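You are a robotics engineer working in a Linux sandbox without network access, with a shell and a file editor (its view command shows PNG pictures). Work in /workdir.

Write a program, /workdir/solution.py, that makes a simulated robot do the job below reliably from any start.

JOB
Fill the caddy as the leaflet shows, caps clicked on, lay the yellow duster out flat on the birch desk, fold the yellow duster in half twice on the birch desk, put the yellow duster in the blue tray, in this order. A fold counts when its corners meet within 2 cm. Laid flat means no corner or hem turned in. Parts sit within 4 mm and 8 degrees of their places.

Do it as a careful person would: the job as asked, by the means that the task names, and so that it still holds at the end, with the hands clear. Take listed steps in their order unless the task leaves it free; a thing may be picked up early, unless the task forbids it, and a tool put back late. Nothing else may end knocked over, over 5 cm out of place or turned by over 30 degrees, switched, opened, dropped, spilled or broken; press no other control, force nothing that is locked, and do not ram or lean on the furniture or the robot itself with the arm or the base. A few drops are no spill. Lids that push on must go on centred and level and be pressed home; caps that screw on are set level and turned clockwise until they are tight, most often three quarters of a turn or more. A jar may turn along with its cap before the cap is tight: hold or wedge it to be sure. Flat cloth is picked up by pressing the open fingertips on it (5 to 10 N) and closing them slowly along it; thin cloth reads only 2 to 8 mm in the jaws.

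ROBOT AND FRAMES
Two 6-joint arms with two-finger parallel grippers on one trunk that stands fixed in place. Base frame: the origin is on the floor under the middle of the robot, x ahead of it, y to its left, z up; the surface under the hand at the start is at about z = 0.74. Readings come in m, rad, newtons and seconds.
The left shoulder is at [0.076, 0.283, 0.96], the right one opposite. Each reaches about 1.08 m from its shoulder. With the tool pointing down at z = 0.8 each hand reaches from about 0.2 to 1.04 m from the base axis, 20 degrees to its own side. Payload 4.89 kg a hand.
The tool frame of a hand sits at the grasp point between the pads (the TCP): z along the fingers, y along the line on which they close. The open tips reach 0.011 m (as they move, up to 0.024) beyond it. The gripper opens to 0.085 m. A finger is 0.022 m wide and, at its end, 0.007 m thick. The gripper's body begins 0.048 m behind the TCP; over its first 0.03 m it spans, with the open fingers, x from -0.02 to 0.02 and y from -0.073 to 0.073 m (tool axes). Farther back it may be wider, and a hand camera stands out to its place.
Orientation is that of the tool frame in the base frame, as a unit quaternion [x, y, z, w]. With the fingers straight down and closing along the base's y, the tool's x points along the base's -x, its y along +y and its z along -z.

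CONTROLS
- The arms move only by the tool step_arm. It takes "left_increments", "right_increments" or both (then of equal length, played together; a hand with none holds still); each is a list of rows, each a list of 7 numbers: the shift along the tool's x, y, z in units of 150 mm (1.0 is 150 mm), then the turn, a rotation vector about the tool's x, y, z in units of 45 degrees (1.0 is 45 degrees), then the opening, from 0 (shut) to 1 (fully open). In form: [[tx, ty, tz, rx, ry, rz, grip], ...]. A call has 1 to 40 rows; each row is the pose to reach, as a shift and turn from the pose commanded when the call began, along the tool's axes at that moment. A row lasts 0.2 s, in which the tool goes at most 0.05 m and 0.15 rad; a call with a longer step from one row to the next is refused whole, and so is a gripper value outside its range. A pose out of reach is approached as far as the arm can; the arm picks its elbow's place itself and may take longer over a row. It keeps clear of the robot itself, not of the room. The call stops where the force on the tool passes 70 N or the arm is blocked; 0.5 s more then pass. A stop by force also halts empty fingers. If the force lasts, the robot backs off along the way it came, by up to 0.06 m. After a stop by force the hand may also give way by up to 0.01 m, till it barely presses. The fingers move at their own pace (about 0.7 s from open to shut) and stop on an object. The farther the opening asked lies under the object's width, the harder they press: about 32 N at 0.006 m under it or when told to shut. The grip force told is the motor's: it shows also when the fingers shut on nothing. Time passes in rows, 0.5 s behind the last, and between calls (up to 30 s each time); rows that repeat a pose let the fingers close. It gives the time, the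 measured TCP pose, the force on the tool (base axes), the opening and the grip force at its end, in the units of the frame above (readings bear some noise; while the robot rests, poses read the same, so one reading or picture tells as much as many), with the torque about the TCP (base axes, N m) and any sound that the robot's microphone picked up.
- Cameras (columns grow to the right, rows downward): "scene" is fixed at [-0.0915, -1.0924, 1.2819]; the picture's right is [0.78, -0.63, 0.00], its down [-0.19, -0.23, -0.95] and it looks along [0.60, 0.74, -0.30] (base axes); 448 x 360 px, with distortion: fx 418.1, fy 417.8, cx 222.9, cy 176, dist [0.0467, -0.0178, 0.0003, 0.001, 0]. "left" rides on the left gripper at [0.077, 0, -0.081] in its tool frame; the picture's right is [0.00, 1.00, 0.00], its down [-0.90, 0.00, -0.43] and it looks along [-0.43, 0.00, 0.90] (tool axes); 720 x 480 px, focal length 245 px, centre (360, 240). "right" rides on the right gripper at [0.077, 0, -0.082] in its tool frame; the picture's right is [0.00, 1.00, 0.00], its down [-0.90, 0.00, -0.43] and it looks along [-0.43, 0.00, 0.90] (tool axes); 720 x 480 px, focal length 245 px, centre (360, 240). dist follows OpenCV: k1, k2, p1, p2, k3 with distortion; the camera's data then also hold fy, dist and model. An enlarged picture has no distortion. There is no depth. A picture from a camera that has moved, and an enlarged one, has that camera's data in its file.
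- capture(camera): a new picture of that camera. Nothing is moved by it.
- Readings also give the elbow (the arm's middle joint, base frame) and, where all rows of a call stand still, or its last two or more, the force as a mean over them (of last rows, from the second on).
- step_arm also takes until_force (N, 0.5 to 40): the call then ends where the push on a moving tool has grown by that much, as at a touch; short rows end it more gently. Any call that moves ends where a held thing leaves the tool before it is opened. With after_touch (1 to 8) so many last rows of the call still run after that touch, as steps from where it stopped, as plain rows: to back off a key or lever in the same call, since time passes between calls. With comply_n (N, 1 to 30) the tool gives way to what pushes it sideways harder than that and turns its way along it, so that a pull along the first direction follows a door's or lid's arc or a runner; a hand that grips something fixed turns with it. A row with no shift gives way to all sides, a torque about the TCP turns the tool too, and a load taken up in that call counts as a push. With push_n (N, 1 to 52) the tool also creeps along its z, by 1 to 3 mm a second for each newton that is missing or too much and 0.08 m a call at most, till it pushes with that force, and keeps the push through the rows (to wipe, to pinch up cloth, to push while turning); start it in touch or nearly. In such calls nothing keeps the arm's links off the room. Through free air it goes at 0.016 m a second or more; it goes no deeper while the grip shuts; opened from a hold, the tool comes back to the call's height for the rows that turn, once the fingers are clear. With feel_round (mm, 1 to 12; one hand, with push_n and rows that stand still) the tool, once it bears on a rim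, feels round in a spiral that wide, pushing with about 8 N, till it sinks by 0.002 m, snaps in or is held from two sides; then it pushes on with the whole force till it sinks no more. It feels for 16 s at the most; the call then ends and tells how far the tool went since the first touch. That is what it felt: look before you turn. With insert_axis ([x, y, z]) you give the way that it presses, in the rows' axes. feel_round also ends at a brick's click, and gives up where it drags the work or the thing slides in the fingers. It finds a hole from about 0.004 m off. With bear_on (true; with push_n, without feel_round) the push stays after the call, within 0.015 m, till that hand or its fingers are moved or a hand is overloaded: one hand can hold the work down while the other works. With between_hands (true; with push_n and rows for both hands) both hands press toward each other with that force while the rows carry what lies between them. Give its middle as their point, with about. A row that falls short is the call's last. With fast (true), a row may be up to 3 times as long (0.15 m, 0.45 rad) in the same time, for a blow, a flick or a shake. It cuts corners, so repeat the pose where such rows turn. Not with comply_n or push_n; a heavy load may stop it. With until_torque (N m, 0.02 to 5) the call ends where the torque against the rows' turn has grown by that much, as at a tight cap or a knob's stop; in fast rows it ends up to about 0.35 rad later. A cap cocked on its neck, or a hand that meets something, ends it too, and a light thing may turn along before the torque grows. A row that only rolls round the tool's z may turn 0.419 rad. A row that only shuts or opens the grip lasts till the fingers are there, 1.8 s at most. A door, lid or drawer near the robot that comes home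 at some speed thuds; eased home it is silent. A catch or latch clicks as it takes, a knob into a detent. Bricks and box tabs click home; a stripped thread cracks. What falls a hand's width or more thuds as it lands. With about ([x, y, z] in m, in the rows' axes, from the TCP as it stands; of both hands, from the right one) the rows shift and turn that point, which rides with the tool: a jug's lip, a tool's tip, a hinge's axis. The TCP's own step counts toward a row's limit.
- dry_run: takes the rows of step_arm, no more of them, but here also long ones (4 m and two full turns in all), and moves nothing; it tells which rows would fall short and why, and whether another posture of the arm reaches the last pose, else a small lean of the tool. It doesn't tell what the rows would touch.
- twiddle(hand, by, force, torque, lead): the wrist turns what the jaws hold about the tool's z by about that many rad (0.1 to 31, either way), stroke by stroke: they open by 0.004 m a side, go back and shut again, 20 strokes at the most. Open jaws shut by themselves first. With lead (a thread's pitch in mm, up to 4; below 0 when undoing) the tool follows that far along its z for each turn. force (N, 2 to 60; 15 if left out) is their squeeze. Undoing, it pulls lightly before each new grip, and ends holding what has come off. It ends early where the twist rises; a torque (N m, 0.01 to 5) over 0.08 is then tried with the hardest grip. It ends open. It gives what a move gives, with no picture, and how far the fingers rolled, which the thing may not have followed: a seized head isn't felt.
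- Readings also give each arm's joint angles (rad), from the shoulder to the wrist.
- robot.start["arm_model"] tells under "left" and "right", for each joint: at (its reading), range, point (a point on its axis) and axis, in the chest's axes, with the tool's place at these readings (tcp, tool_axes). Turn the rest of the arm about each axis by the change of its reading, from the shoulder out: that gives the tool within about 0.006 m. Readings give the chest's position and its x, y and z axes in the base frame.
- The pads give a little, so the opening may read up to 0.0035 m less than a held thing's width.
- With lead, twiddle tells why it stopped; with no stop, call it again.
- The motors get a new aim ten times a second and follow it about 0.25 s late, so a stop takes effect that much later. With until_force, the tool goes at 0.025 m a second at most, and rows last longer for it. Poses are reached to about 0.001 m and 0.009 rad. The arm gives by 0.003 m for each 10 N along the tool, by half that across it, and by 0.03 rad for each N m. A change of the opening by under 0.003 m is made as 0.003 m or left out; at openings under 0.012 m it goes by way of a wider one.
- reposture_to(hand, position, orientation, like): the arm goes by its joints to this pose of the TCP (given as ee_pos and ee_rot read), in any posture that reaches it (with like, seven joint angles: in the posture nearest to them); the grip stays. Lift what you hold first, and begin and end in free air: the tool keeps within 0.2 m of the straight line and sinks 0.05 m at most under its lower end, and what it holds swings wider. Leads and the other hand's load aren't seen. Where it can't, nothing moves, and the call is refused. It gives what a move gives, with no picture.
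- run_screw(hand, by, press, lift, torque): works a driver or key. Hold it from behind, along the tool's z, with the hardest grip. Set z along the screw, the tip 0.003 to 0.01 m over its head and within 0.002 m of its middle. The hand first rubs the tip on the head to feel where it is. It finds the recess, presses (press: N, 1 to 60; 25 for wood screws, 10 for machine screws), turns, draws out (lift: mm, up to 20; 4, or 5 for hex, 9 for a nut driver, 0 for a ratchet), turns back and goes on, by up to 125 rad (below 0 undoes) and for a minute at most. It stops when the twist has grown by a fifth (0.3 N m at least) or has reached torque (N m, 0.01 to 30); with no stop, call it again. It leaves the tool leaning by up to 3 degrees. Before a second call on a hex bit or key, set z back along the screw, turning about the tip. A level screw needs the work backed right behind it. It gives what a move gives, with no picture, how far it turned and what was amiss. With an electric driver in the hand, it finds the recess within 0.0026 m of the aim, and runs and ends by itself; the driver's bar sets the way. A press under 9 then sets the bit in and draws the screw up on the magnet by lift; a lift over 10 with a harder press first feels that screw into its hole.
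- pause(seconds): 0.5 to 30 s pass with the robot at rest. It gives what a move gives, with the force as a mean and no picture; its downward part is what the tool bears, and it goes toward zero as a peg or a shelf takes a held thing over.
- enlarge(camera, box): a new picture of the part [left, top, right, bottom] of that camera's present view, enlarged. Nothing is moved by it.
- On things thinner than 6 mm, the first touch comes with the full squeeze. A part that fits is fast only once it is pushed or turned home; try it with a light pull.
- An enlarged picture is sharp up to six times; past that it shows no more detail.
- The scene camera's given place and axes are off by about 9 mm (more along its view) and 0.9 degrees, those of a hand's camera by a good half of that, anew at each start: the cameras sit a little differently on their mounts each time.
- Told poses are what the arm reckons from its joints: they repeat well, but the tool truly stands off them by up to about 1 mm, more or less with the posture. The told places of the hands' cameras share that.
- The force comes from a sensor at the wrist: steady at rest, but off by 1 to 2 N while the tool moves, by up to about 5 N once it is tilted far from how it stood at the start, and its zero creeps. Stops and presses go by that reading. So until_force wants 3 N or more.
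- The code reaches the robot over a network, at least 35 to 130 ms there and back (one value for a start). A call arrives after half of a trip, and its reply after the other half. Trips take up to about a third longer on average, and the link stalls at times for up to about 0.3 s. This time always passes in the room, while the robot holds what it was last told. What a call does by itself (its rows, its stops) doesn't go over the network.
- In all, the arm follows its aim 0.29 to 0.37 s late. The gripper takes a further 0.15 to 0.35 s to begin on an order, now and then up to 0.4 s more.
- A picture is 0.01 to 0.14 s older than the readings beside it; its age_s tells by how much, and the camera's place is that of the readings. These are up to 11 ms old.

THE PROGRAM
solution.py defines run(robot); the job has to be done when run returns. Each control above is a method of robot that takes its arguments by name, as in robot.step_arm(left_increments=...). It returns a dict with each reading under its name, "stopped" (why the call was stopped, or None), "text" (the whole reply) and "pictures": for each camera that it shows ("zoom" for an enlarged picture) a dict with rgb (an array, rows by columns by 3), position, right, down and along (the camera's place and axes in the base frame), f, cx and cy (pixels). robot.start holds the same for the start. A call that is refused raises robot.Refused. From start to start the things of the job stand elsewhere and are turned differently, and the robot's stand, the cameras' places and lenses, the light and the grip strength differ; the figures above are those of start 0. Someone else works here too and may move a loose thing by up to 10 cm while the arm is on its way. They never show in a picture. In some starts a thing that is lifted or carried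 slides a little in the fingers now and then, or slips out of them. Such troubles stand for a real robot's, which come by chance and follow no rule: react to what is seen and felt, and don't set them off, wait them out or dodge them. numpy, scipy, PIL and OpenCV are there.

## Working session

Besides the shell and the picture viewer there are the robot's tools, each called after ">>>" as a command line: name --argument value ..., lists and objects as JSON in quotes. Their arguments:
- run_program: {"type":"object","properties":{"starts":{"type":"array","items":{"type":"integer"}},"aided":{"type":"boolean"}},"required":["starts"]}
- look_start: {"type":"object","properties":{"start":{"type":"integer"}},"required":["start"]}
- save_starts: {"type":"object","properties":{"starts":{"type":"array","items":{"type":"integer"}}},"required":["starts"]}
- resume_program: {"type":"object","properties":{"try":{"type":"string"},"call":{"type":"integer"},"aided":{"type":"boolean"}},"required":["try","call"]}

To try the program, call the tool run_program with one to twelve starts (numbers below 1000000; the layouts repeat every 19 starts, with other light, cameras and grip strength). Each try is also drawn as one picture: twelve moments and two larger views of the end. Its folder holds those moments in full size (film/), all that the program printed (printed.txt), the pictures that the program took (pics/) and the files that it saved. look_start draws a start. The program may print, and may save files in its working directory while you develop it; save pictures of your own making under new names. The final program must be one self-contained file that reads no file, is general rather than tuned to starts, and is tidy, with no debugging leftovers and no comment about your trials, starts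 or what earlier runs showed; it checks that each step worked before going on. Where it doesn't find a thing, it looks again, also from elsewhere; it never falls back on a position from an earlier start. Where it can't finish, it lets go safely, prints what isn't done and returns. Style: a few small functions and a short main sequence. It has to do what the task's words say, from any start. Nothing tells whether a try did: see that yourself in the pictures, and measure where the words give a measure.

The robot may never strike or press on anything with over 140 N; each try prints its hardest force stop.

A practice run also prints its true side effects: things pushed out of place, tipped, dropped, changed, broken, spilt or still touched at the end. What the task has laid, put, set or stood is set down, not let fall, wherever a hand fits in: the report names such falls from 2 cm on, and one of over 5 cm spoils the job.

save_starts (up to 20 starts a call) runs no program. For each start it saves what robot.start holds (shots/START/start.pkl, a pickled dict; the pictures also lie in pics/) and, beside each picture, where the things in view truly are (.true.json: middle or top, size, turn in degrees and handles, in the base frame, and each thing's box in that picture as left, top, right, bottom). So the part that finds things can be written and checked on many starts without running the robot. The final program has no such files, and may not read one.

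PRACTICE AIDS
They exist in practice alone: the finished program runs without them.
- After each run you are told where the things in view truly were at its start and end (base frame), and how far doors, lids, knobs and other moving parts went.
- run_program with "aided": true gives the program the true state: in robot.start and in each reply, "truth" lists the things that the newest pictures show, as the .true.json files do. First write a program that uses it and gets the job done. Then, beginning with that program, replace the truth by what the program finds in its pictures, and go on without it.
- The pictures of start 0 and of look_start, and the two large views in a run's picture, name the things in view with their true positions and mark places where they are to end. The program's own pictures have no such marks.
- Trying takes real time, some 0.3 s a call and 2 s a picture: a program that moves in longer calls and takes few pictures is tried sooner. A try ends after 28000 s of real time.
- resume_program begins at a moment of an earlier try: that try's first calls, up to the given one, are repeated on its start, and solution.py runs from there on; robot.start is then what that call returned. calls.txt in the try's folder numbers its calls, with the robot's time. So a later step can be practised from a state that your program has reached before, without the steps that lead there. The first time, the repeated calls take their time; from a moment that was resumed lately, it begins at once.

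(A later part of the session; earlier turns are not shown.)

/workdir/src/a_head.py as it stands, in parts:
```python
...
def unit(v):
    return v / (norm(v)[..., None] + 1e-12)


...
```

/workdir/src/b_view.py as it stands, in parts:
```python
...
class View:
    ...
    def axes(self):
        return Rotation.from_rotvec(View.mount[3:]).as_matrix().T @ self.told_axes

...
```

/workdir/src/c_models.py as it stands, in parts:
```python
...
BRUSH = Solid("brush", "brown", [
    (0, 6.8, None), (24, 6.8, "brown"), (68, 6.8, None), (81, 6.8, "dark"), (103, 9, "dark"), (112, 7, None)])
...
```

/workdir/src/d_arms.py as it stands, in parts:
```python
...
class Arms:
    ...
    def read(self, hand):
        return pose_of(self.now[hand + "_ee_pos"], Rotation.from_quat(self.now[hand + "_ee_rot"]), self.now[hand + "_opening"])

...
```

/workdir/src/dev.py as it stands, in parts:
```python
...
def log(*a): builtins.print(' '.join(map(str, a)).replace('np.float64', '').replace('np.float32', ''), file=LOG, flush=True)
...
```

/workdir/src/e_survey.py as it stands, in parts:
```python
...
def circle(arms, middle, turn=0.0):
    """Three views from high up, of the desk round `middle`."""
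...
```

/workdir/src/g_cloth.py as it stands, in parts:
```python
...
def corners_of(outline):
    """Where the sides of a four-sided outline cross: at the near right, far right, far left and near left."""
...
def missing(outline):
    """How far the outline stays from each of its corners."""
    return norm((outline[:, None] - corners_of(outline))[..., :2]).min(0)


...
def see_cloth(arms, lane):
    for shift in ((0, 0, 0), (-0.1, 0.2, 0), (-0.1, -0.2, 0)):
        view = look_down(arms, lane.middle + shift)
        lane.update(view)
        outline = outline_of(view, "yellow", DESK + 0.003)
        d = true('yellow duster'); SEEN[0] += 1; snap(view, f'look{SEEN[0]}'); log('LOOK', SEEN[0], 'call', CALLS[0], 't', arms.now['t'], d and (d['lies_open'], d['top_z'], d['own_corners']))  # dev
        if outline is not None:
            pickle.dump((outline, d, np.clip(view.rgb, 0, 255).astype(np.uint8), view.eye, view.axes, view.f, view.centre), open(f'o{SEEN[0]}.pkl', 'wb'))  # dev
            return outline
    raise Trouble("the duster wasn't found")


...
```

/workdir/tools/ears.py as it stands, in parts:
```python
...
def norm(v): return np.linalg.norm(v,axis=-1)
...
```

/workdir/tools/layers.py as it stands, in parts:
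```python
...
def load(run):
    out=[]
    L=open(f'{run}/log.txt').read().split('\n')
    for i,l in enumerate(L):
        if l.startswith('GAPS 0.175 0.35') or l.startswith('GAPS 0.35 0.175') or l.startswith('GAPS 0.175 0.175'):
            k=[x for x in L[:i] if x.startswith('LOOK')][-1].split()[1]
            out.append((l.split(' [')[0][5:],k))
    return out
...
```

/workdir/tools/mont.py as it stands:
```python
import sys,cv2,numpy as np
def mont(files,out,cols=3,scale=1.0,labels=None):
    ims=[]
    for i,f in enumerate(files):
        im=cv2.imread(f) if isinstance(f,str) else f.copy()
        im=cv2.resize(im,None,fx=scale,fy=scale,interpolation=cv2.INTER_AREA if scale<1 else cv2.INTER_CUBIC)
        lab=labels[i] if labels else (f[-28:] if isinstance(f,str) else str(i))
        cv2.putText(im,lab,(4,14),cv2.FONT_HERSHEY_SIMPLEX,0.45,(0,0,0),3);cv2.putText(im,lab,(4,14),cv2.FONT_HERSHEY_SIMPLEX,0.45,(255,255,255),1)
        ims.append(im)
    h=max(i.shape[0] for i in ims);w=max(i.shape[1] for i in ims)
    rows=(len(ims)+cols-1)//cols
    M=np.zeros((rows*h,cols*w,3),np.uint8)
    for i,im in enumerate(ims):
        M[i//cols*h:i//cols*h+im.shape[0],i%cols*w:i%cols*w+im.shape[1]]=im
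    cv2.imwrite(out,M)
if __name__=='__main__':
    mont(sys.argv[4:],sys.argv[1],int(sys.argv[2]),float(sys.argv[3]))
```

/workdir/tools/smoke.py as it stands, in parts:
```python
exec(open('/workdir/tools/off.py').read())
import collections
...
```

```bash
cd /workdir && cat > tools/story.py <<'E'
import sys,re,ast,numpy as np
run=sys.argv[1]
for s in sys.argv[2:]:
    print('== start',s)
    L=open(f'/workdir/runs/{run}_start{s}/log.txt').read().split('\n'); out=[]; cur=None
    for l in L:
        if l.startswith('LOOK'):
            m=re.search(r't (\S+) (.*)',l); T=ast.literal_eval(m[2]); t=float(m[1]); sh=False
            if T and T[0]>0.88:
                C=np.array(T[2])*1e3; c=C.mean(0); names=[('F' if p[0]>c[0] else 'N')+('l' if p[1]>c[1] else 'r') for p in C]
                out.append(f"\n{l.split()[1]:>3} t{t:.0f} {T[0]} true {np.linalg.norm(C-np.roll(C,-1,0),axis=1).round().astype(int)} "+' '.join(f'{n}{z-740:.0f}' for n,z in zip(names,C[:,2])))
            else: out.append(f"\n{l.split()[1]:>3} t{t:.0f} {T and T[0]}" if (T and T[0]>0.88) else f" /{T and T[0]}")
            big=T and T[0]>0.88
        elif l.startswith('sheet') and not sh and big:
            sh=True; v=[np.array(ast.literal_eval(x))*1e3 for x in re.findall(r'\[[^\[\]]*\]',l)[:2]]; out.append(f" | {v[0].round().astype(int)} {v[1].round().astype(int)} {l.split('] ')[2].split()[0]}")
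        elif l.startswith('  pair'): out.append(' '+l.split()[2])
        elif l.startswith('BRUSHED'):
            x=ast.literal_eval(re.search(r'\[.*\]',l)[0]); out.append(f" BRUSH-{'F' if x[0]>0.63 else 'N'}{l.split()[1][0]}:{float(l.split()[-1])*1e3:.0f}")
        elif l.startswith('SCRAPE'):
            x=ast.literal_eval(re.search(r'\[.*?\]',l)[0]); out.append(f" SCRAPE-{'F' if x[0]<0 else 'N'}{'l' if x[1]<0 else 'r'}:{max(ast.literal_eval(re.findall(r'\[.*?\]',l)[1].replace('(','').replace(')','')))*1e3:.0f}")
        elif l.startswith('GAPS'): out.append(' G'+l.split('] ')[0][4:]+']' if not big else ' ACCEPTED')
        elif l.startswith(('RUMPLED','TROUBLE')): out.append(' '+l[:8])
    print(''.join(out))
E
python3 tools/story.py 042 38 39 40 41 42 43 44 45 46 47 48 49
```

```text
== start 38
 /0.21 trail /0.43 any /0.85 part
  3 t109 0.97 true [323 354 350 353] Nr1 Nl4 Fl1 Fr5 | [346 355 354 338] [9 6 6 4] 0.986 BRUSH-Fr:9 BRUSH-Nl:17
  4 t131 0.95 true [349 344 349 323] Nr-32 Nl3 Fl1 Fr5 | [314 349 361 343] [ 1  3  6 11] 0.951 SCRAPE-Nr:28
  6 t156 0.98 true [347 356 348 356] Nr1 Nl3 Fl1 Fr4 | [353 349 356 351] [3 3 5 2] 1.011
  7 t158 0.98 true [347 356 348 356] Nr1 Nl3 Fl1 Fr4 ACCEPTED | [354 349 356 351] [3 3 5 2] 1.012
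  8 t171 0.98 true [346 351 349 352] Nr-10 Nl-13 Fl1 Fr5 ACCEPTED | [352 349 339 351] [8 3 5 4] 0.985 /0.5 G 0.175 0.35 [349, 7, 350, 8, 355, 344] /0.51 G 0.35 0.175 [347, 7, 349, 8, 353, 343] /0.51 G 0.35 0.175 [347, 7, 349, 8, 353, 343] /0.51 G 0.35 0.175 [350, 8, 353, 8, 357, 346] /0.25 G 0.175 0.175 [9, 7, 10, 7, 5, 8] /0.26 G 0.175 0.175 [9, 7, 9, 8, 5, 6] /0.26 G 0.175 0.175 [9, 7, 9, 8, 5, 6] /0.25 G 0.175 0.175 [10, 11, 17, 9, 14, 10] G tray [7, 3, 10, 10, 9, 10]
== start 39
 /0.24 trail /0.31 any /0.44 part /0.48 part /0.52 hem /0.42 any /0.45 any /0.44 trail /0.37 any /0.48 any /0.7 hem
 11 t375 0.96 true [334 347 340 349] Nr1 Fr5 Fl1 Nl6 | [345 355 350 344] [11  1 11  6] 0.986 BRUSH-Nr:12 BRUSH-Fl:10
 12 t398 0.96 true [349 347 340 347] Nr1 Fr5 Fl1 Nl6 | [349 354 348 345] [ 2  0 10  5] 0.991 SCRAPE-Nl:15
 14 t424 0.98 true [353 344 349 351] Nr1 Fr5 Fl1 Nl2 | [353 349 355 350] [2 1 9 3] 1.007 SCRAPE-Fr:11
 15 t439 0.97 true [345 343 342 352] Nl1 Nr5 Fr1 Fl2
 17 t466 0.96 true [345 350 340 354] Nl1 Nr6 Fr1 Fl2 | [356 345 351 347] [1 9 5 3] 0.995
 18 t467 0.96 true [345 350 340 354] Nl1 Nr6 Fr1 Fl2 ACCEPTED | [356 345 351 346] [ 0 10  4  2] 0.995
 19 t483 0.97 true [343 352 347 349] Nl-12 Nr-2 Fr1 Fl2 ACCEPTED | [354 350 349 345] [2 9 3 8] 0.994 /0.5 G 0.175 0.35 [350, 5, 348, 5, 351, 347] /0.5 G 0.35 0.175 [351, 3, 349, 5, 352, 348] /0.5 G 0.35 0.175 [351, 3, 349, 5, 352, 348] /0.5 G 0.35 0.175 [352, 4, 349, 5, 351, 350] /0.26 G 0.175 0.175 [8, 3, 8, 5, 8, 8] /0.25 G 0.175 0.175 [5, 4, 8, 4, 7, 6] /0.25 G 0.175 0.175 [5, 4, 8, 4, 7, 6] /0.25 G 0.175 0.175 [11, 3, 15, 4, 13, 12] G tray [7, 5, 14, 5, 10, 10]
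== start 40
 /0.21 trail /0.34 any /0.32 any /0.51 hem /0.5 any /0.69 part /0.84 hem
  7 t237 1.0 true [348 351 339 345] Nl1 Fl1 Fr4 Nr11 | [352 352 353 351] [11  2  5  4] 1.01 BRUSH-Nr:16 BRUSH-Fl:10
  8 t260 1.0 true [345 346 344 352] Nl1 Fl1 Fr3 Nr10 | [351 351 352 354] [5 2 9 4] 1.007 SCRAPE-Fl:16
  9 t280 0.97 true [340 346 344 352] Nr1 Nl1 Fl3 Fr10
 11 t307 0.98 true [348 354 339 354] Nr1 Nl2 Fl3 Fr10 | [352 346 356 353] [3 3 2 5] 1.009
 12 t308 0.98 true [348 354 339 354] Nr1 Nl2 Fl3 Fr10 ACCEPTED | [352 346 355 353] [3 3 2 5] 1.007
 13 t323 0.98 true [344 354 342 344] Nr-15 Nl-7 Fl3 Fr10 ACCEPTED | [349 348 347 353] [9 3 2 6] 0.994 /0.5 G 0.175 0.35 [344, 3, 342, 5, 345, 341] /0.5 G 0.35 0.175 [346, 4, 344, 5, 348, 342] /0.5 G 0.35 0.175 [346, 4, 344, 5, 348, 342] /0.5 G 0.35 0.175 [350, 2, 350, 6, 352, 348] /0.26 G 0.175 0.175 [6, 2, 8, 8, 7, 5] /0.26 G 0.175 0.175 [5, 2, 8, 8, 6, 5] /0.26 G 0.175 0.175 [5, 2, 8, 8, 6, 5] /0.25 G 0.175 0.175 [7, 5, 12, 8, 9, 7] G tray [6, 3, 13, 10, 7, 9]
== start 41
 /0.22 trail /0.39 side /0.54 part
  3 t110 0.89 true [350 335 229 349] Fr1 Fl2 Nl6 Nr4 hem
  4 t142 0.93 true [356 340 234 352] Fr1 Fl4 Nl6 Nr5 | [356 371 355 291] [ 5  2 17 10] 0.944 hem
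  5 t173 0.93 true [356 337 233 352] Fr1 Fl3 Nl5 Nr5 | [356 371 358 295] [ 5  2 17 14] 0.952 hem
  6 t203 1.0 true [356 355 352 350] Fr2 Fl4 Nl2 Nr5 | [352 354 352 353] [5 1 2 2] 1.016
  7 t205 1.0 true [356 355 352 350] Fr2 Fl4 Nl2 Nr5 ACCEPTED | [352 354 353 354] [5 0 2 1] 1.018
  8 t219 0.97 true [356 353 349 353] Fr2 Fl5 Nl-9 Nr-3 ACCEPTED | [350 353 347 353] [4 1 1 5] 1.004 /0.5 G 0.175 0.35 [355, 2, 351, 6, 357, 349] /0.51 G 0.35 0.175 [355, 2, 351, 5, 356, 350] /0.51 G 0.35 0.175 [355, 2, 351, 5, 356, 350] /0.5 G 0.35 0.175 [354, 2, 351, 6, 355, 350] /0.25 G 0.175 0.175 [9, 1, 5, 4, 8, 7] /0.25 G 0.175 0.175 [9, 2, 5, 4, 7, 7] /0.25 G 0.175 0.175 [9, 2, 5, 4, 7, 7] /0.25 G 0.175 0.175 [13, 3, 8, 4, 11, 11] G tray [7, 4, 4, 2, 4, 7]
== start 42
 /0.23 trail /0.32 side /0.44 rot /0.45 part /0.49 side /0.66 rot /0.67 hem
  7 t208 0.98 true [348 354 346 342] Fl1 Nl1 Nr4 Fr26 | [353 343 353 357] [1 1 3 7] 1.009 BRUSH-Fl:9
  8 t219 0.98 true [347 354 346 343] Fl1 Nl1 Nr4 Fr26 | [353 344 353 357] [1 1 3 6] 1.008 SCRAPE-Fl:9
  9 t234 0.95 true [343 351 343 333] Nl1 Nr1 Fr3 Fl26
 11 t258 0.99 true [349 351 344 347] Nl1 Nr1 Fr3 Fl26 | [353 349 354 351] [3 1 2 3] 1.008
 12 t259 0.99 true [349 351 344 347] Nl1 Nr1 Fr3 Fl26 ACCEPTED | [353 348 354 351] [4 2 2 2] 1.008
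 13 t272 0.97 true [350 351 344 344] Nl-7 Nr-7 Fr5 Fl26 ACCEPTED | [351 349 353 351] [5 1 4 7] 1.003 /0.51 G 0.175 0.35 [349, 8, 352, 6, 356, 345] /0.51 G 0.35 0.175 [350, 7, 354, 6, 357, 347] /0.51 G 0.35 0.175 [350, 7, 354, 6, 357, 347] /0.5 G 0.35 0.175 [350, 12, 349, 7, 353, 347] /0.25 G 0.175 0.175 [10, 2, 14, 3, 10, 14] /0.25 G 0.175 0.175 [10, 2, 14, 3, 11, 13] /0.25 G 0.175 0.175 [10, 2, 14, 3, 11, 13] /0.25 G 0.175 0.175 [10, 4, 19, 6, 13, 16] G tray [8, 2, 15, 8, 7, 15]
== start 43
 /0.25 trail /0.41 part /0.57 rot /0.55 part /0.77 any
  5 t151 0.9 true [349 351 274 321] Nl10 Fl1 Fr8 Nr5 hem
  6 t180 0.94 true [321 358 312 322] Nl1 Fl2 Fr6 Nr32 | [353 359 339 338] [26  5  3 15] 0.973 BRUSH-Nr:39 BRUSH-Fl:16 BRUSH-Nl:22 /0.81 hem /0.83 part
  9 t276 0.91 true [334 332 312 343] Nl4 Fl5 Fr12 Nr10 hem
 10 t306 0.96 true [342 348 344 352] Nl5 Fl5 Fr18 Nr10 | [355 354 342 343] [3 3 2 2] 0.992 BRUSH-Fl:9
 11 t317 0.97 true [343 349 344 352] Nl5 Fl5 Fr18 Nr10 | [354 356 343 342] [3 3 2 2] 0.993 SCRAPE-Fl:6
 12 t332 0.94 true [344 299 339 345] Nr5 Nl1 Fl19 Fr7
 14 t355 0.98 true [350 345 340 349] Nr4 Nl3 Fl18 Fr8 | [353 346 355 347] [0 4 1 2] 1.001
 15 t356 0.98 true [350 345 340 349] Nr4 Nl3 Fl18 Fr8 ACCEPTED | [354 346 355 347] [0 4 2 3] 1.001
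 16 t369 0.96 true [349 347 340 348] Nr-11 Nl-2 Fl18 Fr8 ACCEPTED | [336 346 354 348] [1 3 4 4] 0.976 /0.5 G 0.175 0.35 [350, 3, 345, 5, 350, 345] /0.5 G 0.35 0.175 [352, 4, 347, 7, 353, 346] /0.5 G 0.35 0.175 [352, 4, 347, 7, 353, 346] /0.5 G 0.35 0.175 [352, 4, 349, 7, 354, 347] /0.26 G 0.175 0.175 [14, 4, 7, 9, 10, 9] /0.25 G 0.175 0.175 [13, 5, 7, 9, 9, 9] /0.25 G 0.175 0.175 [13, 5, 7, 9, 9, 9] /0.25 G 0.175 0.175 [15, 4, 11, 8, 13, 12] G tray [14, 2, 11, 7, 13, 12]
== start 44
 /0.22 trail /0.38 any /0.32 side /0.46 part /0.46 part /0.63 any /0.52 part /0.63 rot /0.67 hem /0.64 part /0.78 part /0.83 part
 12 t390 0.93 true [330 339 346 339] Nl3 Nr21 Fr1 Fl1 | [348 352 334 339] [11  6  5  3] 0.957 BRUSH-Fl:12
 13 t401 0.97 true [337 341 351 351] Nl4 Nr20 Fr1 Fl1 | [349 356 352 346] [13  5  7  2] 1.0 SCRAPE-Nr:19
 15 t426 0.97 true [339 345 342 353] Nl3 Nr21 Fr1 Fl1 | [352 347 355 349] [12  4  5  2] 1.001 SCRAPE-Nr:16
 17 t450 0.98 true [338 346 344 353] Nl3 Nr21 Fr1 Fl1 | [352 349 356 349] [11  5  6  1] 1.004 hem TROUBLE 
== start 45
 /0.2 trail /0.4 part /0.78 rot /0.79 hem
  4 t132 0.97 true [344 347 347 347] Nl-15 Fl1 Fr1 Nr2 | [356 349 335 354] [10  4  4 13] 0.986 BRUSH-Nl:19 BRUSH-Fl:11
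  5 t152 0.97 true [343 347 347 347] Nl-22 Fl1 Fr1 Nr2 | [355 349 334 353] [10  3  4 12] 0.984 SCRAPE-Nl:23
  7 t178 0.99 true [355 347 354 349] Nl6 Fl1 Fr1 Nr3 | [354 348 354 354] [3 2 4 5] 1.013
  8 t180 0.99 true [355 347 354 349] Nl6 Fl1 Fr1 Nr3 ACCEPTED | [354 348 354 354] [3 2 4 6] 1.012
  9 t193 0.98 true [353 350 354 348] Nl-7 Fl1 Fr1 Nr-2 ACCEPTED | [355 350 343 354] [4 2 4 7] 1.002 /0.51 G 0.175 0.35 [3, 350, 7, 350, 353, 347] /0.5 G 0.35 0.175 [3, 350, 6, 351, 352, 349] /0.5 G 0.35 0.175 [3, 350, 6, 351, 352, 349] /0.5 G 0.35 0.175 [3, 351, 7, 352, 353, 350] /0.26 G 0.175 0.175 [3, 14, 5, 14, 11, 17] /0.26 G 0.175 0.175 [3, 13, 6, 14, 10, 17] /0.26 G 0.175 0.175 [3, 13, 6, 14, 10, 17] /0.26 G 0.175 0.175 [8, 19, 5, 16, 12, 21] G tray [3, 13, 5, 15, 10, 18]
== start 46
 /0.27 trail /0.37 side /0.42 side /0.61 part /0.88 rot /0.88 hem
  6 t204 0.97 true [328 353 313 311] Nl1 Fl3 Fr7 Nr2 | [357 355 345 349] [34  2  2 12] 0.998 BRUSH-Nl:21 BRUSH-Nr:34
  7 t229 0.99 true [349 351 313 318] Nl1 Fl3 Fr8 Nr1 | [356 353 349 353] [32  1  1  2] 1.008 SCRAPE-Nr:34
  9 t256 0.99 true [353 345 313 319] Nl1 Fl3 Fr8 Nr1 | [356 346 353 353] [32  1  1  4] 1.004 SCRAPE-Nr:33
 11 t282 0.99 true [354 344 314 321] Nl1 Fl3 Fr8 Nr1 | [356 346 353 353] [33  1  1  4] 1.005 hem
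 12 t321 0.97 true [352 307 260 323] Nl1 Fl2 Fr1 Nr1 | [346 349 354 356] [31 35  3  4] 0.992 BRUSH-Nr:34 BRUSH-Fr:42
 13 t350 0.97 true [347 302 280 320] Nl1 Fl2 Fr1 Nr1 | [354 342 349 358] [34 25  1  4] 0.989 SCRAPE-Nr:34
 15 t375 0.99 true [354 342 310 322] Nl1 Fl3 Fr1 Nr1 | [354 345 353 355] [32  6  2  4] 1.002 SCRAPE-Nr:34
 17 t400 0.98 true [353 341 311 322] Nl1 Fl2 Fr1 Nr1 | [355 343 353 354] [32  6  2  4] 0.999 hem
 18 t431 0.91 true [294 352 293 350] Nl2 Fl3 Fr4 Nr1 hem TROUBLE 
== start 47
 /0.21 trail /0.3 any /0.41 part /0.64 part /0.66 rot /0.61 side
  6 t191 0.91 true [317 339 351 341] Fr1 Fl8 Nl1 Nr7 rot
  7 t206 0.91 true [335 335 340 338] Fr1 Fl9 Nl3 Nr6 part
  8 t237 0.95 true [349 333 348 353] Fr2 Fl7 Nl3 Nr3 | [355 353 337 338] [4 7 5 5] 0.975 BRUSH-Nr:11 BRUSH-Fl:17
  9 t258 0.96 true [352 340 349 353] Fr2 Fl8 Nl3 Nr4 | [354 357 340 339] [3 6 3 5] 0.986 SCRAPE-Fl:11 /0.88
 12 t299 0.93 true [338 338 338 350] Fl1 Nl5 Nr2 Fr2 | [339 344 327 332] [ 4 10  1  8] 0.918 hem
 13 t329 0.89 true [340 334 348 330] Fl5 Nl16 Nr3 Fr7 rot
 14 t346 0.9 true [341 325 338 283] Fr8 Fl7 Nl2 Nr1 part /0.61 part /0.67 part /0.74 rot /0.68 part TROUBLE 
== start 48
 /0.23 trail /0.46 part /0.44 any /0.58 part /0.52 rot /0.52 side
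  6 t188 0.94 true [314 327 354 351] Nl1 Nr22 Fr1 Fl4 | [335 357 349 336] [18  4  4  1] 0.965 BRUSH-Nr:38 BRUSH-Fr:13
  7 t217 0.98 true [339 350 352 354] Nl1 Nr21 Fr1 Fl5 | [350 354 348 349] [6 2 2 2] 1.003
  8 t219 0.98 true [339 350 352 354] Nl1 Nr21 Fr1 Fl5 ACCEPTED | [351 354 349 349] [6 2 2 2] 1.003
  9 t233 0.97 true [336 353 351 345] Nl-23 Nr17 Fr1 Fl5 ACCEPTED | [356 353 336 347] [6 2 3 6] 0.986 /0.5 G 0.175 0.35 [334, 25, 352, 2, 352, 334] /0.5 G 0.35 0.175 [334, 24, 351, 2, 351, 334] /0.5 G 0.35 0.175 [334, 24, 351, 2, 351, 334] /0.49 G 0.35 0.175 [336, 24, 352, 2, 352, 336] /0.25 G 0.175 0.175 [22, 20, 14, 2, 12, 23] /0.25 G 0.175 0.175 [22, 18, 14, 2, 12, 24] /0.25 G 0.175 0.175 [22, 18, 14, 2, 12, 24] /0.26 G 0.175 0.175 [23, 19, 13, 2, 11, 24] G tray [24, 20, 13, 4, 11, 27]
== start 49
 /0.21 trail /0.26 side /0.34 side /0.42 hem
  4 t157 0.97 true [341 340 326 323] Fr1 Nr7 Nl4 Fl1 | [350 348 350 351] [ 5  5 20 10] 0.992 BRUSH-Nl:13 BRUSH-Fr:12 BRUSH-Fl:22
  5 t191 0.97 true [341 346 325 325] Fr1 Nr7 Nl8 Fl1 | [348 352 352 350] [ 4  4 20  5] 0.998 SCRAPE-Fl:21
  6 t209 0.94 true [320 347 324 324] Fl1 Fr7 Nr8 Nl1
  8 t236 0.96 true [334 349 343 351] Fl1 Fr5 Nr8 Nl1 | [353 339 356 352] [ 5  4  4 12] 0.995 SCRAPE-Fl:16
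  9 t253 0.89 true [348 288 348 348] Nl1 Fl7 Fr7 Nr1
 11 t281 0.95 true [348 332 346 350] Nl1 Fl5 Fr8 Nr1 | [351 334 352 354] [11  1  1  6] 0.984 rot
 12 t299 0.97 true [346 345 328 350] Nr1 Nl4 Fl7 Fr1 hem
 13 t329 0.99 true [356 350 333 332] Nr1 Nl7 Fl9 Fr1 | [357 350 354 356] [ 1 18  3  1] 1.022 BRUSH-Fr:20
 14 t344 0.98 true [339 348 330 328] Nr1 Nl7 Fl9 Fr1 | [352 356 354 343] [ 6 20  3  2] 1.002 SCRAPE-Fr:20
 15 t362 0.97 true [354 345 317 326] Nl1 Fl6 Fr9 Nr1
 17 t386 1.0 true [355 344 347 345] Nl1 Fl5 Fr9 Nr1 | [354 349 356 354] [13  3  2  2] 1.014 SCRAPE-Nr:15
 19 t412 1.0 true [356 344 347 346] Nl1 Fl5 Fr9 Nr1 | [354 348 355 354] [12  3  2  2] 1.014 hem
 20 t444 1.0 true [354 356 338 331] Nl1 Fl6 Fr4 Nr1 | [351 353 356 355] [19  1  1  3] 1.018 BRUSH-Nr:22
 21 t458 0.99 true [354 355 332 330] Nl1 Fl7 Fr4 Nr1 | [354 351 354 358] [21  1  2  3] 1.021 SCRAPE-Nr:23
 23 t482 1.0 true [355 352 350 348] Nl1 Fl6 Fr4 Nr1 | [354 347 355 356] [12  1  1  3] 1.015 SCRAPE-Nr:15
 25 t507 1.0 true [354 352 350 350] Nl1 Fl6 Fr4 Nr1 | [354 347 356 358] [12  1  1  3] 1.018 hem TROUBLE 
```

```bash
cd /workdir && cat tools/layers.py | head -40; grep -E "STATE|EDGE|GAPS|LEAN" runs/042_start48/log.txt | cut -c1-260; ls runs/042_start48 runs/042_start46 | tr '\n' ' '
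```

```text
import pickle, cv2, numpy as np, sys, glob, re
sys.path.insert(0,'tools')
from mont import mont
def load(run):
    out=[]
    L=open(f'{run}/log.txt').read().split('\n')
    for i,l in enumerate(L):
        if l.startswith('GAPS 0.175 0.35') or l.startswith('GAPS 0.35 0.175') or l.startswith('GAPS 0.175 0.175'):
            k=[x for x in L[:i] if x.startswith('LOOK')][-1].split()[1]
            out.append((l.split(' [')[0][5:],k))
    return out
def rect(run,k,c0,size=0.1,res=0.0005,z=0.743):
    o,d,rgb,eye,axes,f,c=pickle.load(open(f'{run}/o{k}.pkl','rb'))
    n=int(size/res); g=(np.arange(n)-n/2)*res
    P=np.stack(np.meshgrid(c0[0]+g,c0[1]+g,[z],indexing='ij'),-1)[:,:,0]
    q=(P-eye)@axes.T; u=(c+f*q[...,:2]/q[...,2:]-0.5).astype(np.float32)
    im=cv2.remap(cv2.GaussianBlur(rgb.astype(np.float32),(0,0),0.8),u[...,0],u[...,1],cv2.INTER_CUBIC)
    y=(im[...,2]/im[...,1]<0.55)
    v=im[...,:2].mean(-1); v=v/np.median(v[y]); out=np.clip(128+600*(v-1),0,255).astype(np.uint8)
    out=cv2.cvtColor(out,cv2.COLOR_GRAY2BGR); out[~y]=(120,60,0)
    for p in d['own_corners']:
        p=np.array(p); p=eye+(p-eye)*(z-eye[2])/(p[2]-eye[2]); a=((p[:2]-c0[:2])/res+n/2).astype(int); cv2.circle(out,(a[1],a[0]),2,(0,0,255),-1)
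    return out,d
if __name__=='__main__':
    ims=[];labs=[]
    for run in sorted(glob.glob('runs/03[89]_start*')):
        ls=load(run)
        if len([t for t,k in ls if t=='0.175 0.175'])<2: continue
        picks=[[k for t,k in ls if t==tag][0] for tag in ('0.175 0.35','0.35 0.175','0.175 0.175')]+[[k for t,k in ls if t=='0.175 0.175'][1]]
        for j,k in enumerate(picks):
            d=pickle.load(open(f'{run}/o{k}.pkl','rb'))[1]; C=np.array(d['own_corners'])
            near=np.linalg.norm(C-C[0],axis=1)<0.1
            for grp in (near,~near):
                if grp.any(): ims.append(rect(run,k,C[grp].mean(0),0.12)[0]); labs.append(f'{run[5:]} {k}')
    mont(ims,'view/m.png',6,1.0,labs)
GAPS 0.35 0.35 [339, 349, 352, 354, 503, 482] 0.98 0.761 [[0.479, 0.141, 0.741], [0.499, -0.197, 0.761], [0.848, -0.201, 0.741], [0.833, 0.151, 0.745]]
EDGE [0.065, 0.059] -0.0 0.015 0.018
GAPS 0.35 0.35 [336, 352, 351, 345, 494, 483] 0.97 0.757 [[0.431, 0.139, 0.717], [0.432, -0.195, 0.757], [0.784, -0.206, 0.741], [0.775, 0.145, 0.745]]
EDGE [0.003, 0.001] 0.0 -0.002 0.004
LEAN left 0.75
LEAN right 1.05
STATE under [[436, 136, 10], [442, -187, 26], [784, -206, 1], [775, 145, 5]] 488 [(0.0705, 0.0), (0.0705, 0.0)]
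STATE gripped [[424, 132, 10], [442, -190, 7], [784, -206, 1], [775, 145, 5]] 494 [(0.0021, 21.3), (0.0021, 21.6)]
STATE laid [[760, 129, 57], [753, -197, 44], [785, -206, 1], [775, 145, 5]] 351 [(0.0021, 21.7), (0.0021, 21.6)]
GAPS 0.175 0.35 [334, 25, 352, 2, 352, 334] 0.5 0.755 [[0.776, 0.146, 0.744], [0.769, -0.188, 0.743], [0.787, -0.206, 0.741], [0.776, 0.146, 0.742]]
GAPS 0.35 0.175 [334, 24, 351, 2, 351, 334] 0.5 0.754 [[0.831, -0.106, 0.744], [0.497, -0.096, 0.743], [0.48, -0.113, 0.741], [0.831, -0.106, 0.742]]
GAPS 0.35 0.175 [334, 24, 351, 2, 351, 334] 0.5 0.754 [[0.831, -0.106, 0.744], [0.497, -0.096, 0.743], [0.48, -0.113, 0.741], [0.831, -0.106, 0.742]]
EDGE [0.051, 0.05] 0.009 0.01 0.01
GAPS 0.35 0.175 [336, 24, 352, 2, 352, 336] 0.49 0.754 [[0.782, -0.118, 0.744], [0.446, -0.104, 0.742], [0.43, -0.121, 0.734], [0.782, -0.118, 0.742]]
EDGE [0.002, 0.003] 0.001 0.0 0.0
LEAN left 1.05
LEAN right 1.05
STATE under [[782, -118, 4], [447, -105, 9], [431, -120, 18], [782, -118, 2]] 351 [(0.0705, 0.1), (0.0699, 0.1)]
STATE gripped [[781, -117, 4], [447, -104, 9], [431, -120, 18], [782, -118, 2]] 351 [(0.0029, 21.7), (0.0036, 21.6)]
STATE laid [[782, -118, 4], [751, -107, 43], [766, -118, 62], [782, -118, 2]] 62 [(0.0029, 21.4), (0.0029, 21.7)]
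GAPS 0.175 0.175 [22, 20, 14, 2, 12, 23] 0.25 0.758 [[0.782, -0.117, 0.743], [0.768, -0.102, 0.752], [0.782, -0.116, 0.755], [0.782, -0.118, 0.741]]
GAPS 0.175 0.175 [22, 18, 14, 2, 12, 24] 0.25 0.758 [[0.5, -0.109, 0.743], [0.515, -0.095, 0.752], [0.502, -0.108, 0.755], [0.499, -0.11, 0.741]]
GAPS 0.175 0.175 [22, 18, 14, 2, 12, 24] 0.25 0.758 [[0.5, -0.109, 0.743], [0.515, -0.095, 0.752], [0.502, -0.108, 0.755], [0.499, -0.11, 0.741]]
EDGE [0.076, 0.072] 0.009 0.022 0.022
GAPS 0.175 0.175 [23, 19, 13, 2, 11, 24] 0.26 0.758 [[0.427, -0.119, 0.736], [0.44, -0.105, 0.749], [0.426, -0.118, 0.747], [0.427, -0.119, 0.734]]
EDGE [0.003, -0.0] -0.0 0.014 0.014
STATE under [[428, -116, 18], [443, -102, 17], [431, -112, 30], [428, -116, 16]] 21 [(0.0851, 0.0), (0.0709, 0.0)]
STATE gripped [[427, -117, 15], [442, -105, 9], [427, -117, 19], [426, -116, 12]] 22 [(0.0851, 0.0), (0.0068, 7.4)]
GAPS tray [24, 20, 13, 4, 11, 27] 0.27 0.765 [[0.709, -0.459, 0.748], [0.694, -0.44, 0.752], [0.704, -0.457, 0.758], [0.709, -0.463, 0.747]]
runs/042_start46: c08_over.jpg c10_over.jpg c14_over.jpg c16_over.jpg calls.txt film film.png log.txt look0.jpg look1.jpg look11.jpg look12.jpg look13.jpg look15.jpg look17.jpg look18.jpg look2.jpg look3.jpg look4.jpg look5.jpg look6.jpg look7.jpg look9.jpg o0.pkl o1.pkl o11.pkl o12.pkl o13.pkl o15.pkl o17.pkl o18.pkl o2.pkl o3.pkl o4.pkl o5.pkl o6.pkl o7.pkl o9.pkl pics printed.txt solution.py  runs/042_start48: c10_under.jpg c11_gripped.jpg c12_laid.jpg c19_under.jpg c20_gripped.jpg c21_laid.jpg c29_under.jpg c30_gripped.jpg calls.txt film film.png log.txt look0.jpg look1.jpg look13.jpg look14.jpg look17.jpg look18.jpg look2.jpg look22.jpg look23.jpg look26.jpg look27.jpg look28.jpg look3.jpg look31.jpg look4.jpg look5.jpg look6.jpg look7.jpg look8.jpg look9.jpg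 o0.pkl o1.pkl o13.pkl o14.pkl o17.pkl o18.pkl o2.pkl o22.pkl o23.pkl o26.pkl o27.pkl o3.pkl o4.pkl o5.pkl o6.pkl o7.pkl o8.pkl o9.pkl pics printed.txt solution.py z15_0.35_0.pkl z16_0.35_1.pkl z24_0.175_0.pkl z25_0.175_1.pkl 
```

```bash
cd /workdir && cat > tools/crops.py <<'E'
import sys,pickle,numpy as np,cv2
rows=[]
for a in sys.argv[2:]:
    run,s,k=a.split(':'); o,d,rgb,eye,axes,f,c=pickle.load(open(f'/workdir/runs/{run}_start{s}/o{k}.pkl','rb'))
    P=lambda p:(lambda q:c+f*q[...,:2]/q[...,2:])((p-eye)@axes.T)
    C=np.array(d['own_corners']); m=C.mean(0); row=[]
    for p in sorted(C,key=lambda p:np.arctan2(*(p-m)[1::-1])):
        u=P(p+0.08*(m-p)); S=4; M=np.array([[S,0,120-S*(u[0]-.5)],[0,S,120-S*(u[1]-.5)]]); im=cv2.warpAffine(rgb[:,:,::-1],M,(240,240),flags=cv2.INTER_CUBIC)
        for q in P(o): cv2.circle(im,tuple((120+S*(q-u)).astype(int)),0,(255,0,0),-1)
        cv2.circle(im,tuple((120+S*(P(p)-u)).astype(int)),4,(0,0,255),1); cv2.putText(im,f"{s}:{k} {'F' if p[0]>m[0] else 'N'}{'l' if p[1]>m[1] else 'r'} z{1e3*(p[2]-.74):.0f}",(3,14),0,.5,(0,0,0),1); row.append(im)
    rows.append(np.hstack(row))
if len(rows)%2: rows.append(rows[-1]*0)
cv2.imwrite(sys.argv[1],np.vstack([np.hstack(rows[i:i+2]) for i in range(0,len(rows),2)]))
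E
python3 tools/crops.py view/c.png 042:49:25 042:49:19 042:48:6 042:48:7 042:44:17 042:42:12 042:46:11 042:39:18
```

```text
(no output)
```

View /workdir/view/c.png

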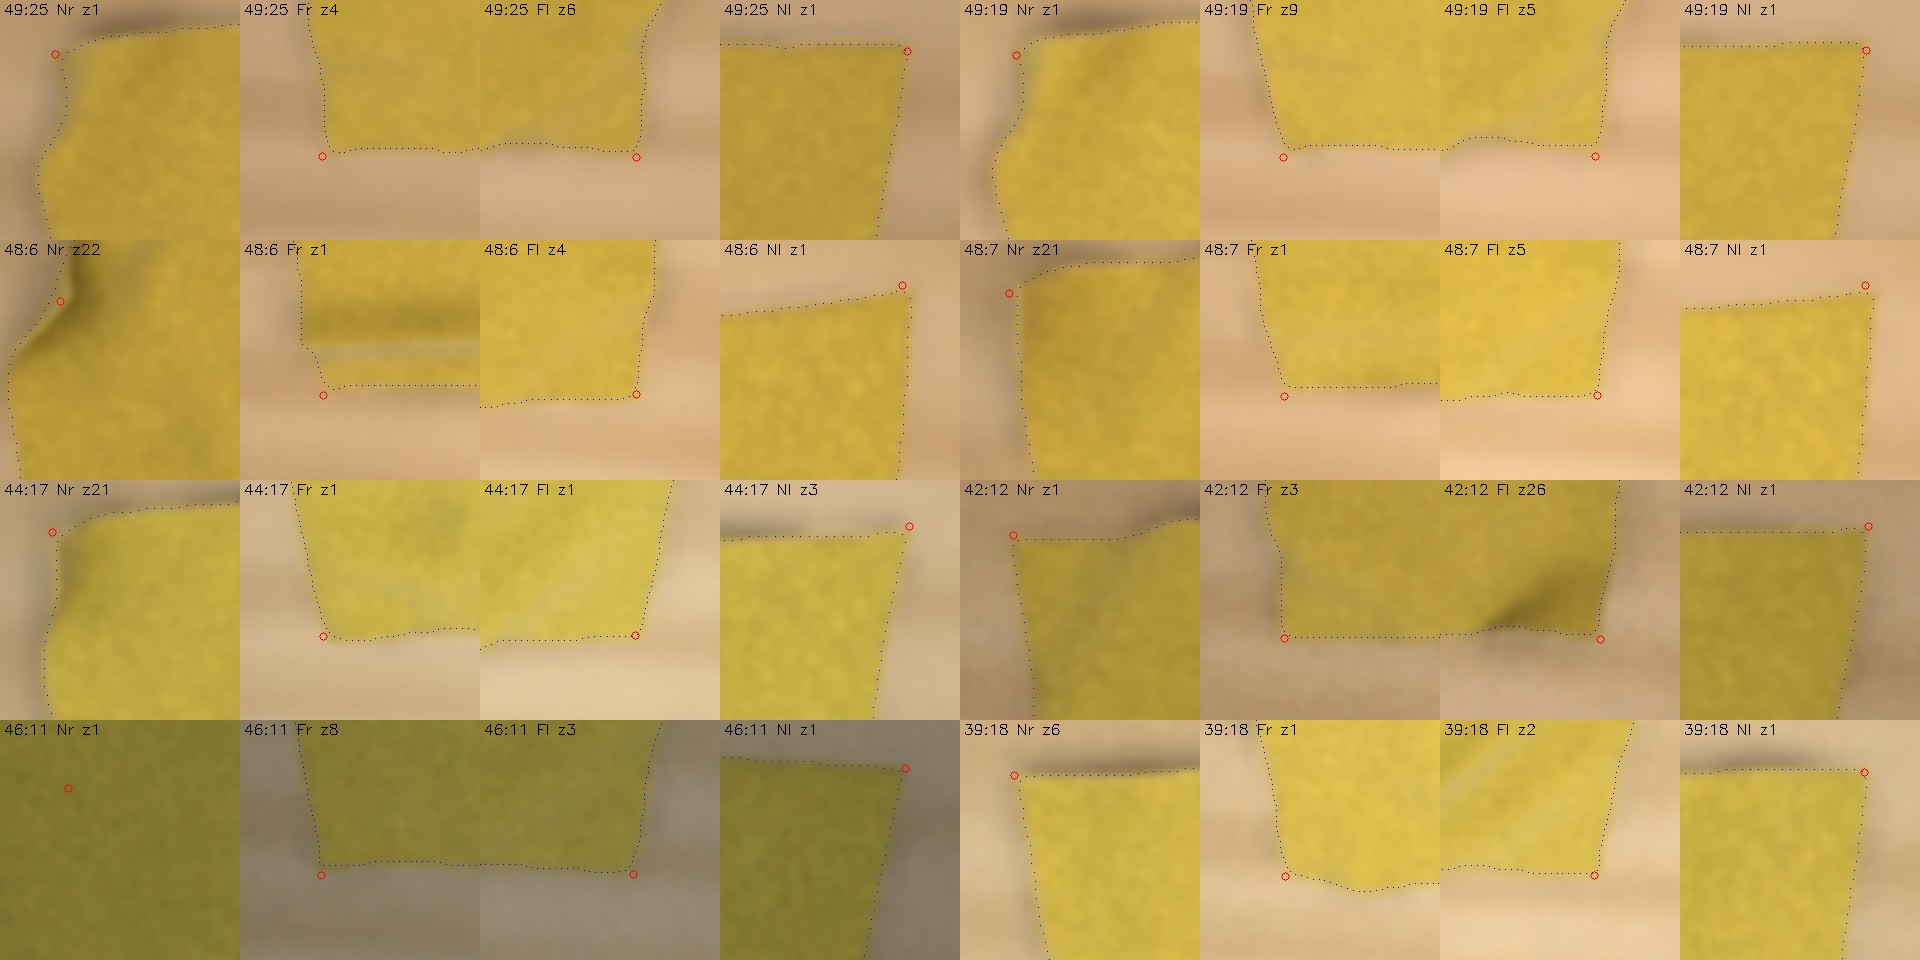

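```bash
cd /workdir && cat > tools/zooms.py <<'E'
import sys,pickle,glob,re,numpy as np,cv2
sys.path.insert(0,'/workdir/tools')
from mont import mont
def rect(fn,size=0.09,res=0.0004,z=0.744):
    corners,d,rgb,eye,axes,f,c=pickle.load(open(fn,'rb')); k=int(fn[-5]); c0=corners[k]+0.02*(corners.mean(0)-corners[k])/np.linalg.norm(corners.mean(0)-corners[k])
    n=int(size/res); g=(np.arange(n)-n/2)*res
    P=np.stack(np.meshgrid(c0[0]+g,c0[1]+g,[z],indexing='ij'),-1)[:,:,0]
    q=(P-eye)@axes.T; u=(c+f*q[...,:2]/q[...,2:]-0.5).astype(np.float32)
    im=cv2.remap(cv2.GaussianBlur(rgb.astype(np.float32),(0,0),1.0),u[...,0],u[...,1],cv2.INTER_CUBIC)
    y=(im[...,2]/im[...,1]<0.6)
    v=im[...,:2].mean(-1); v=v/np.median(v[y]); out=np.clip(128+500*(v-1),0,255).astype(np.uint8)
    out=cv2.cvtColor(out,cv2.COLOR_GRAY2BGR); out[~y]=(120,60,0)
    for p in d['own_corners']:
        p=np.array(p); p=eye+(p-eye)*(z-eye[2])/(p[2]-eye[2]); a=((p[:2]-c0[:2])/res+n/2).astype(int); cv2.circle(out,(a[1],a[0]),2,(0,0,255),-1)
    return out
if __name__=='__main__':
    ims=[];labs=[]
    for run in sorted(glob.glob(f'runs/{sys.argv[1]}_start*')):
        for fn in sorted(glob.glob(run+'/z*.pkl'),key=lambda s:int(re.search(r'/z(\d+)',s)[1])):
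            ims.append(rect(fn)); labs.append(run[14:]+' '+fn.split('/')[-1][:-4])
    mont(ims,'view/m.png',8,1.0,labs)
E
python3 tools/zooms.py 042
```

```text
/workdir/tools/zooms.py:10: RuntimeWarning: invalid value encountered in divide
  y=(im[...,2]/im[...,1]<0.6)
```

View /workdir/view/m.png

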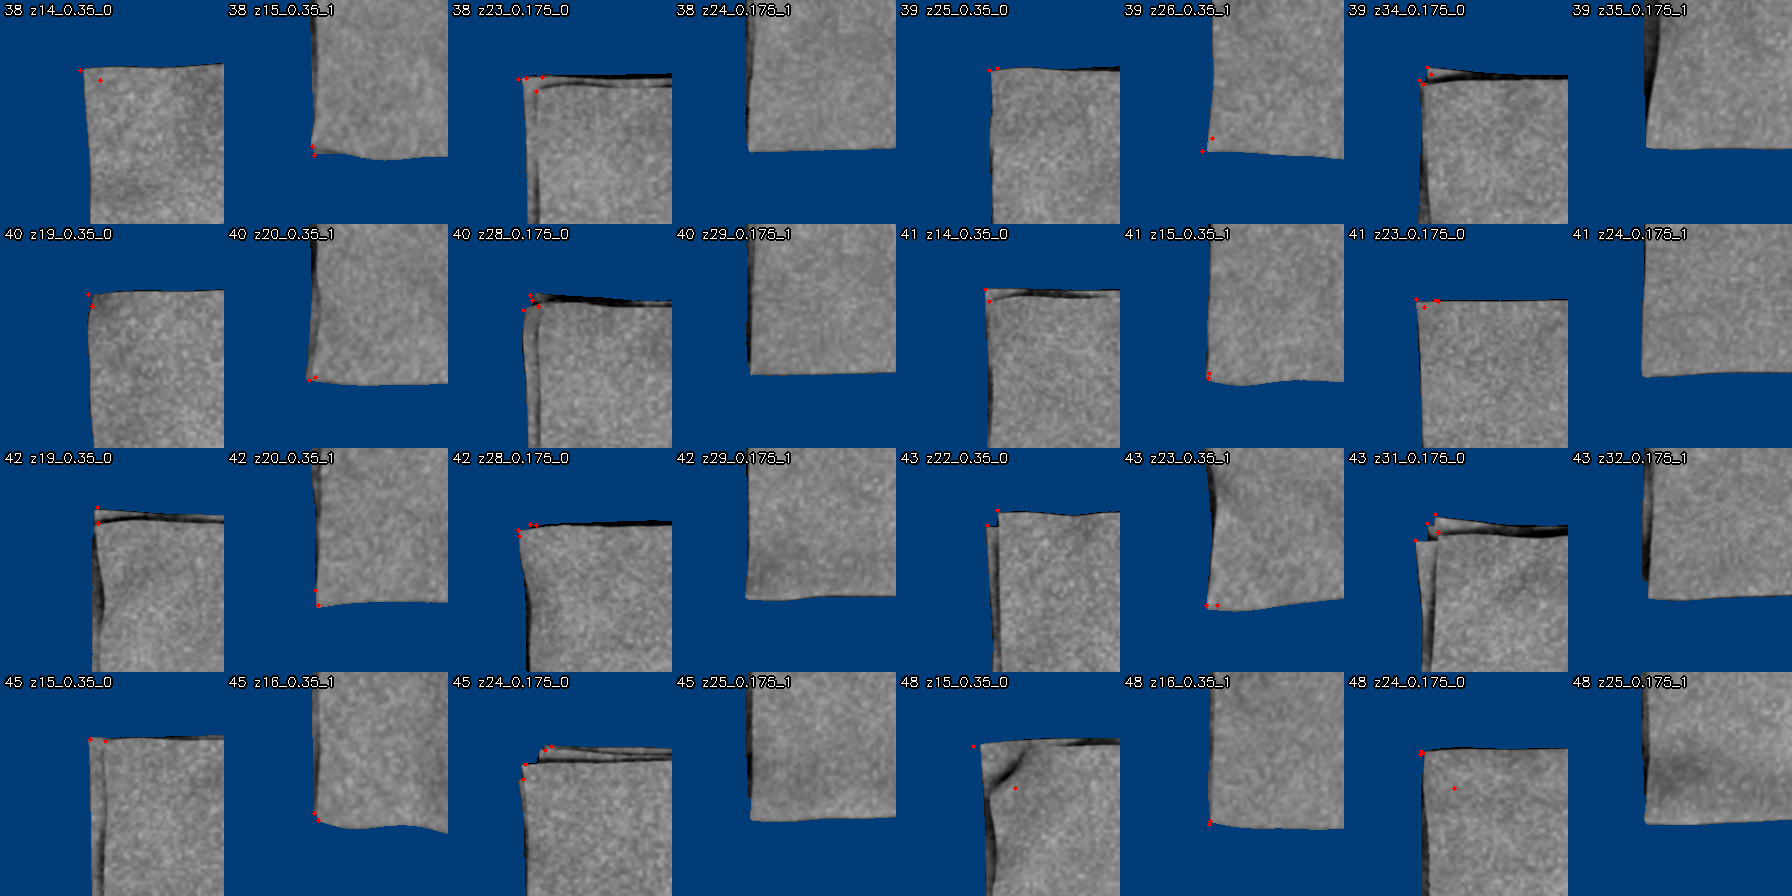

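```bash
cd /workdir && cat tools/off.py | head -30; cat > tools/ears.py <<'E'
exec(open('/workdir/tools/off.py').read())
import glob,pickle
def log(*a): pass
rows=[]
for fn in glob.glob('/workdir/runs/0[34]*_start*/o*.pkl'):
    try: o,d=pickle.load(open(fn,'rb'))[:2]
    except Exception: continue
    if not isinstance(d,dict) or d['lies_open']<0.94 or 'own_corners' not in d: continue
    C=np.array(d['own_corners']); c=corners_of(o); m=missing(o); sides=norm(np.roll(c,-1,0)-c)
    if C[:,2].min()<0.738 or abs(sides-0.354).max()>0.02 or c[:,0].min()<0.395: continue
    ahead, behind = (unit(np.roll(o, k, 0) - o) for k in (-11, 11)); ang=np.degrees(np.arctan2(np.cross(ahead, behind)[:, 2], (ahead * behind).sum(1)) % (2 * np.pi))
    for k in range(4):
        p=C[norm(C-c[k]).argmin()]; near=norm(o-c[k])<m[k]+0.02
        rows.append((k,m[k]*1e3,norm((p-c[k])[:2])*1e3,(p[2]-.74)*1e3,ang[near].min(),fn[14:]))
import matplotlib; matplotlib.use('Agg'); import matplotlib.pyplot as plt
A=np.array([r[:5] for r in rows]); print(len(A)); far=(A[:,0]==1)|(A[:,0]==2)
fig,ax=plt.subplots(2,2,figsize=(15,10))
for j,sel in enumerate((~far,far)):
    s=ax[0,j].scatter(A[sel,1],A[sel,2],c=A[sel,3],vmax=25,cmap='jet',s=14); ax[0,j].set(xlim=(0,28),ylim=(0,45),xlabel='missing',ylabel='true displacement',title=('near','far')[j]); ax[0,j].grid()
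    ax[1,j].scatter(A[sel,4],A[sel,2],c=A[sel,3],vmax=25,cmap='jet',s=14); ax[1,j].set(ylim=(0,45),xlabel='angle'); ax[1,j].grid()
plt.colorbar(s); plt.tight_layout(); plt.savefig('/workdir/view/s.png',dpi=80)
for r in sorted(rows,key=lambda r:-r[2]):
    if r[2]>15 and r[1]<15: print(np.round(r[:5]),r[5])
E
python3 tools/ears.py
```

```text
import os,sys,re,ast,pickle,glob; os.chdir('/tmp')
sys.path.insert(0,'/workdir/tools')
exec(open('/workdir/solution.py').read())
from acts import load
LANES={}
def scene(c):
    d=c['dir']
    if d not in LANES:
        txt=open(d+'/log.txt').read()
        m=re.search(r'^MOUNT (\[.*?\]) (\[.*?\])(?: (\[.*?\]) (\S+))?',txt,re.M); birch=np.array(ast.literal_eval(m[2]))
        f=re.search(r'^FILLED \d+ \S+ (\[.*?\]) (\S+)',txt,re.M)
        cad=Caddy(np.array(ast.literal_eval(f[1])),float(f[2])) if f else Caddy(np.array(ast.literal_eval(m[3])),float(m[4]))
        LANES[d]=(birch,Lane([cad]+[Part(s,np.r_[cad.at(HOLES[s][0])[:2],FLOOR],UP) for s in HOLES]))
    View.birch,lane=LANES[d]; View.mount=np.zeros(6)
    o,t,rgb,eye,axes,ff,ce=pickle.load(open(f"{d}/o{c['k']}.pkl",'rb'))
    v=View.__new__(View); v.rgb=rgb.astype(np.float32); v.told_eye=eye; v.told_axes=axes; v.f=ff; v.centre=ce; v.masks={}
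    lane.update(v)
    return lane,o,vTraceback (most recent call last):
  File "/workdir/tools/ears.py", line 15, in <module>
    import matplotlib; matplotlib.use('Agg'); import matplotlib.pyplot as plt
    ^^^^^^^^^^^^^^^^^
ModuleNotFoundError: No module named 'matplotlib'
```

View /workdir/view/s.png

```text
The path /workdir/view/s.png does not exist. Please provide a valid path.
```

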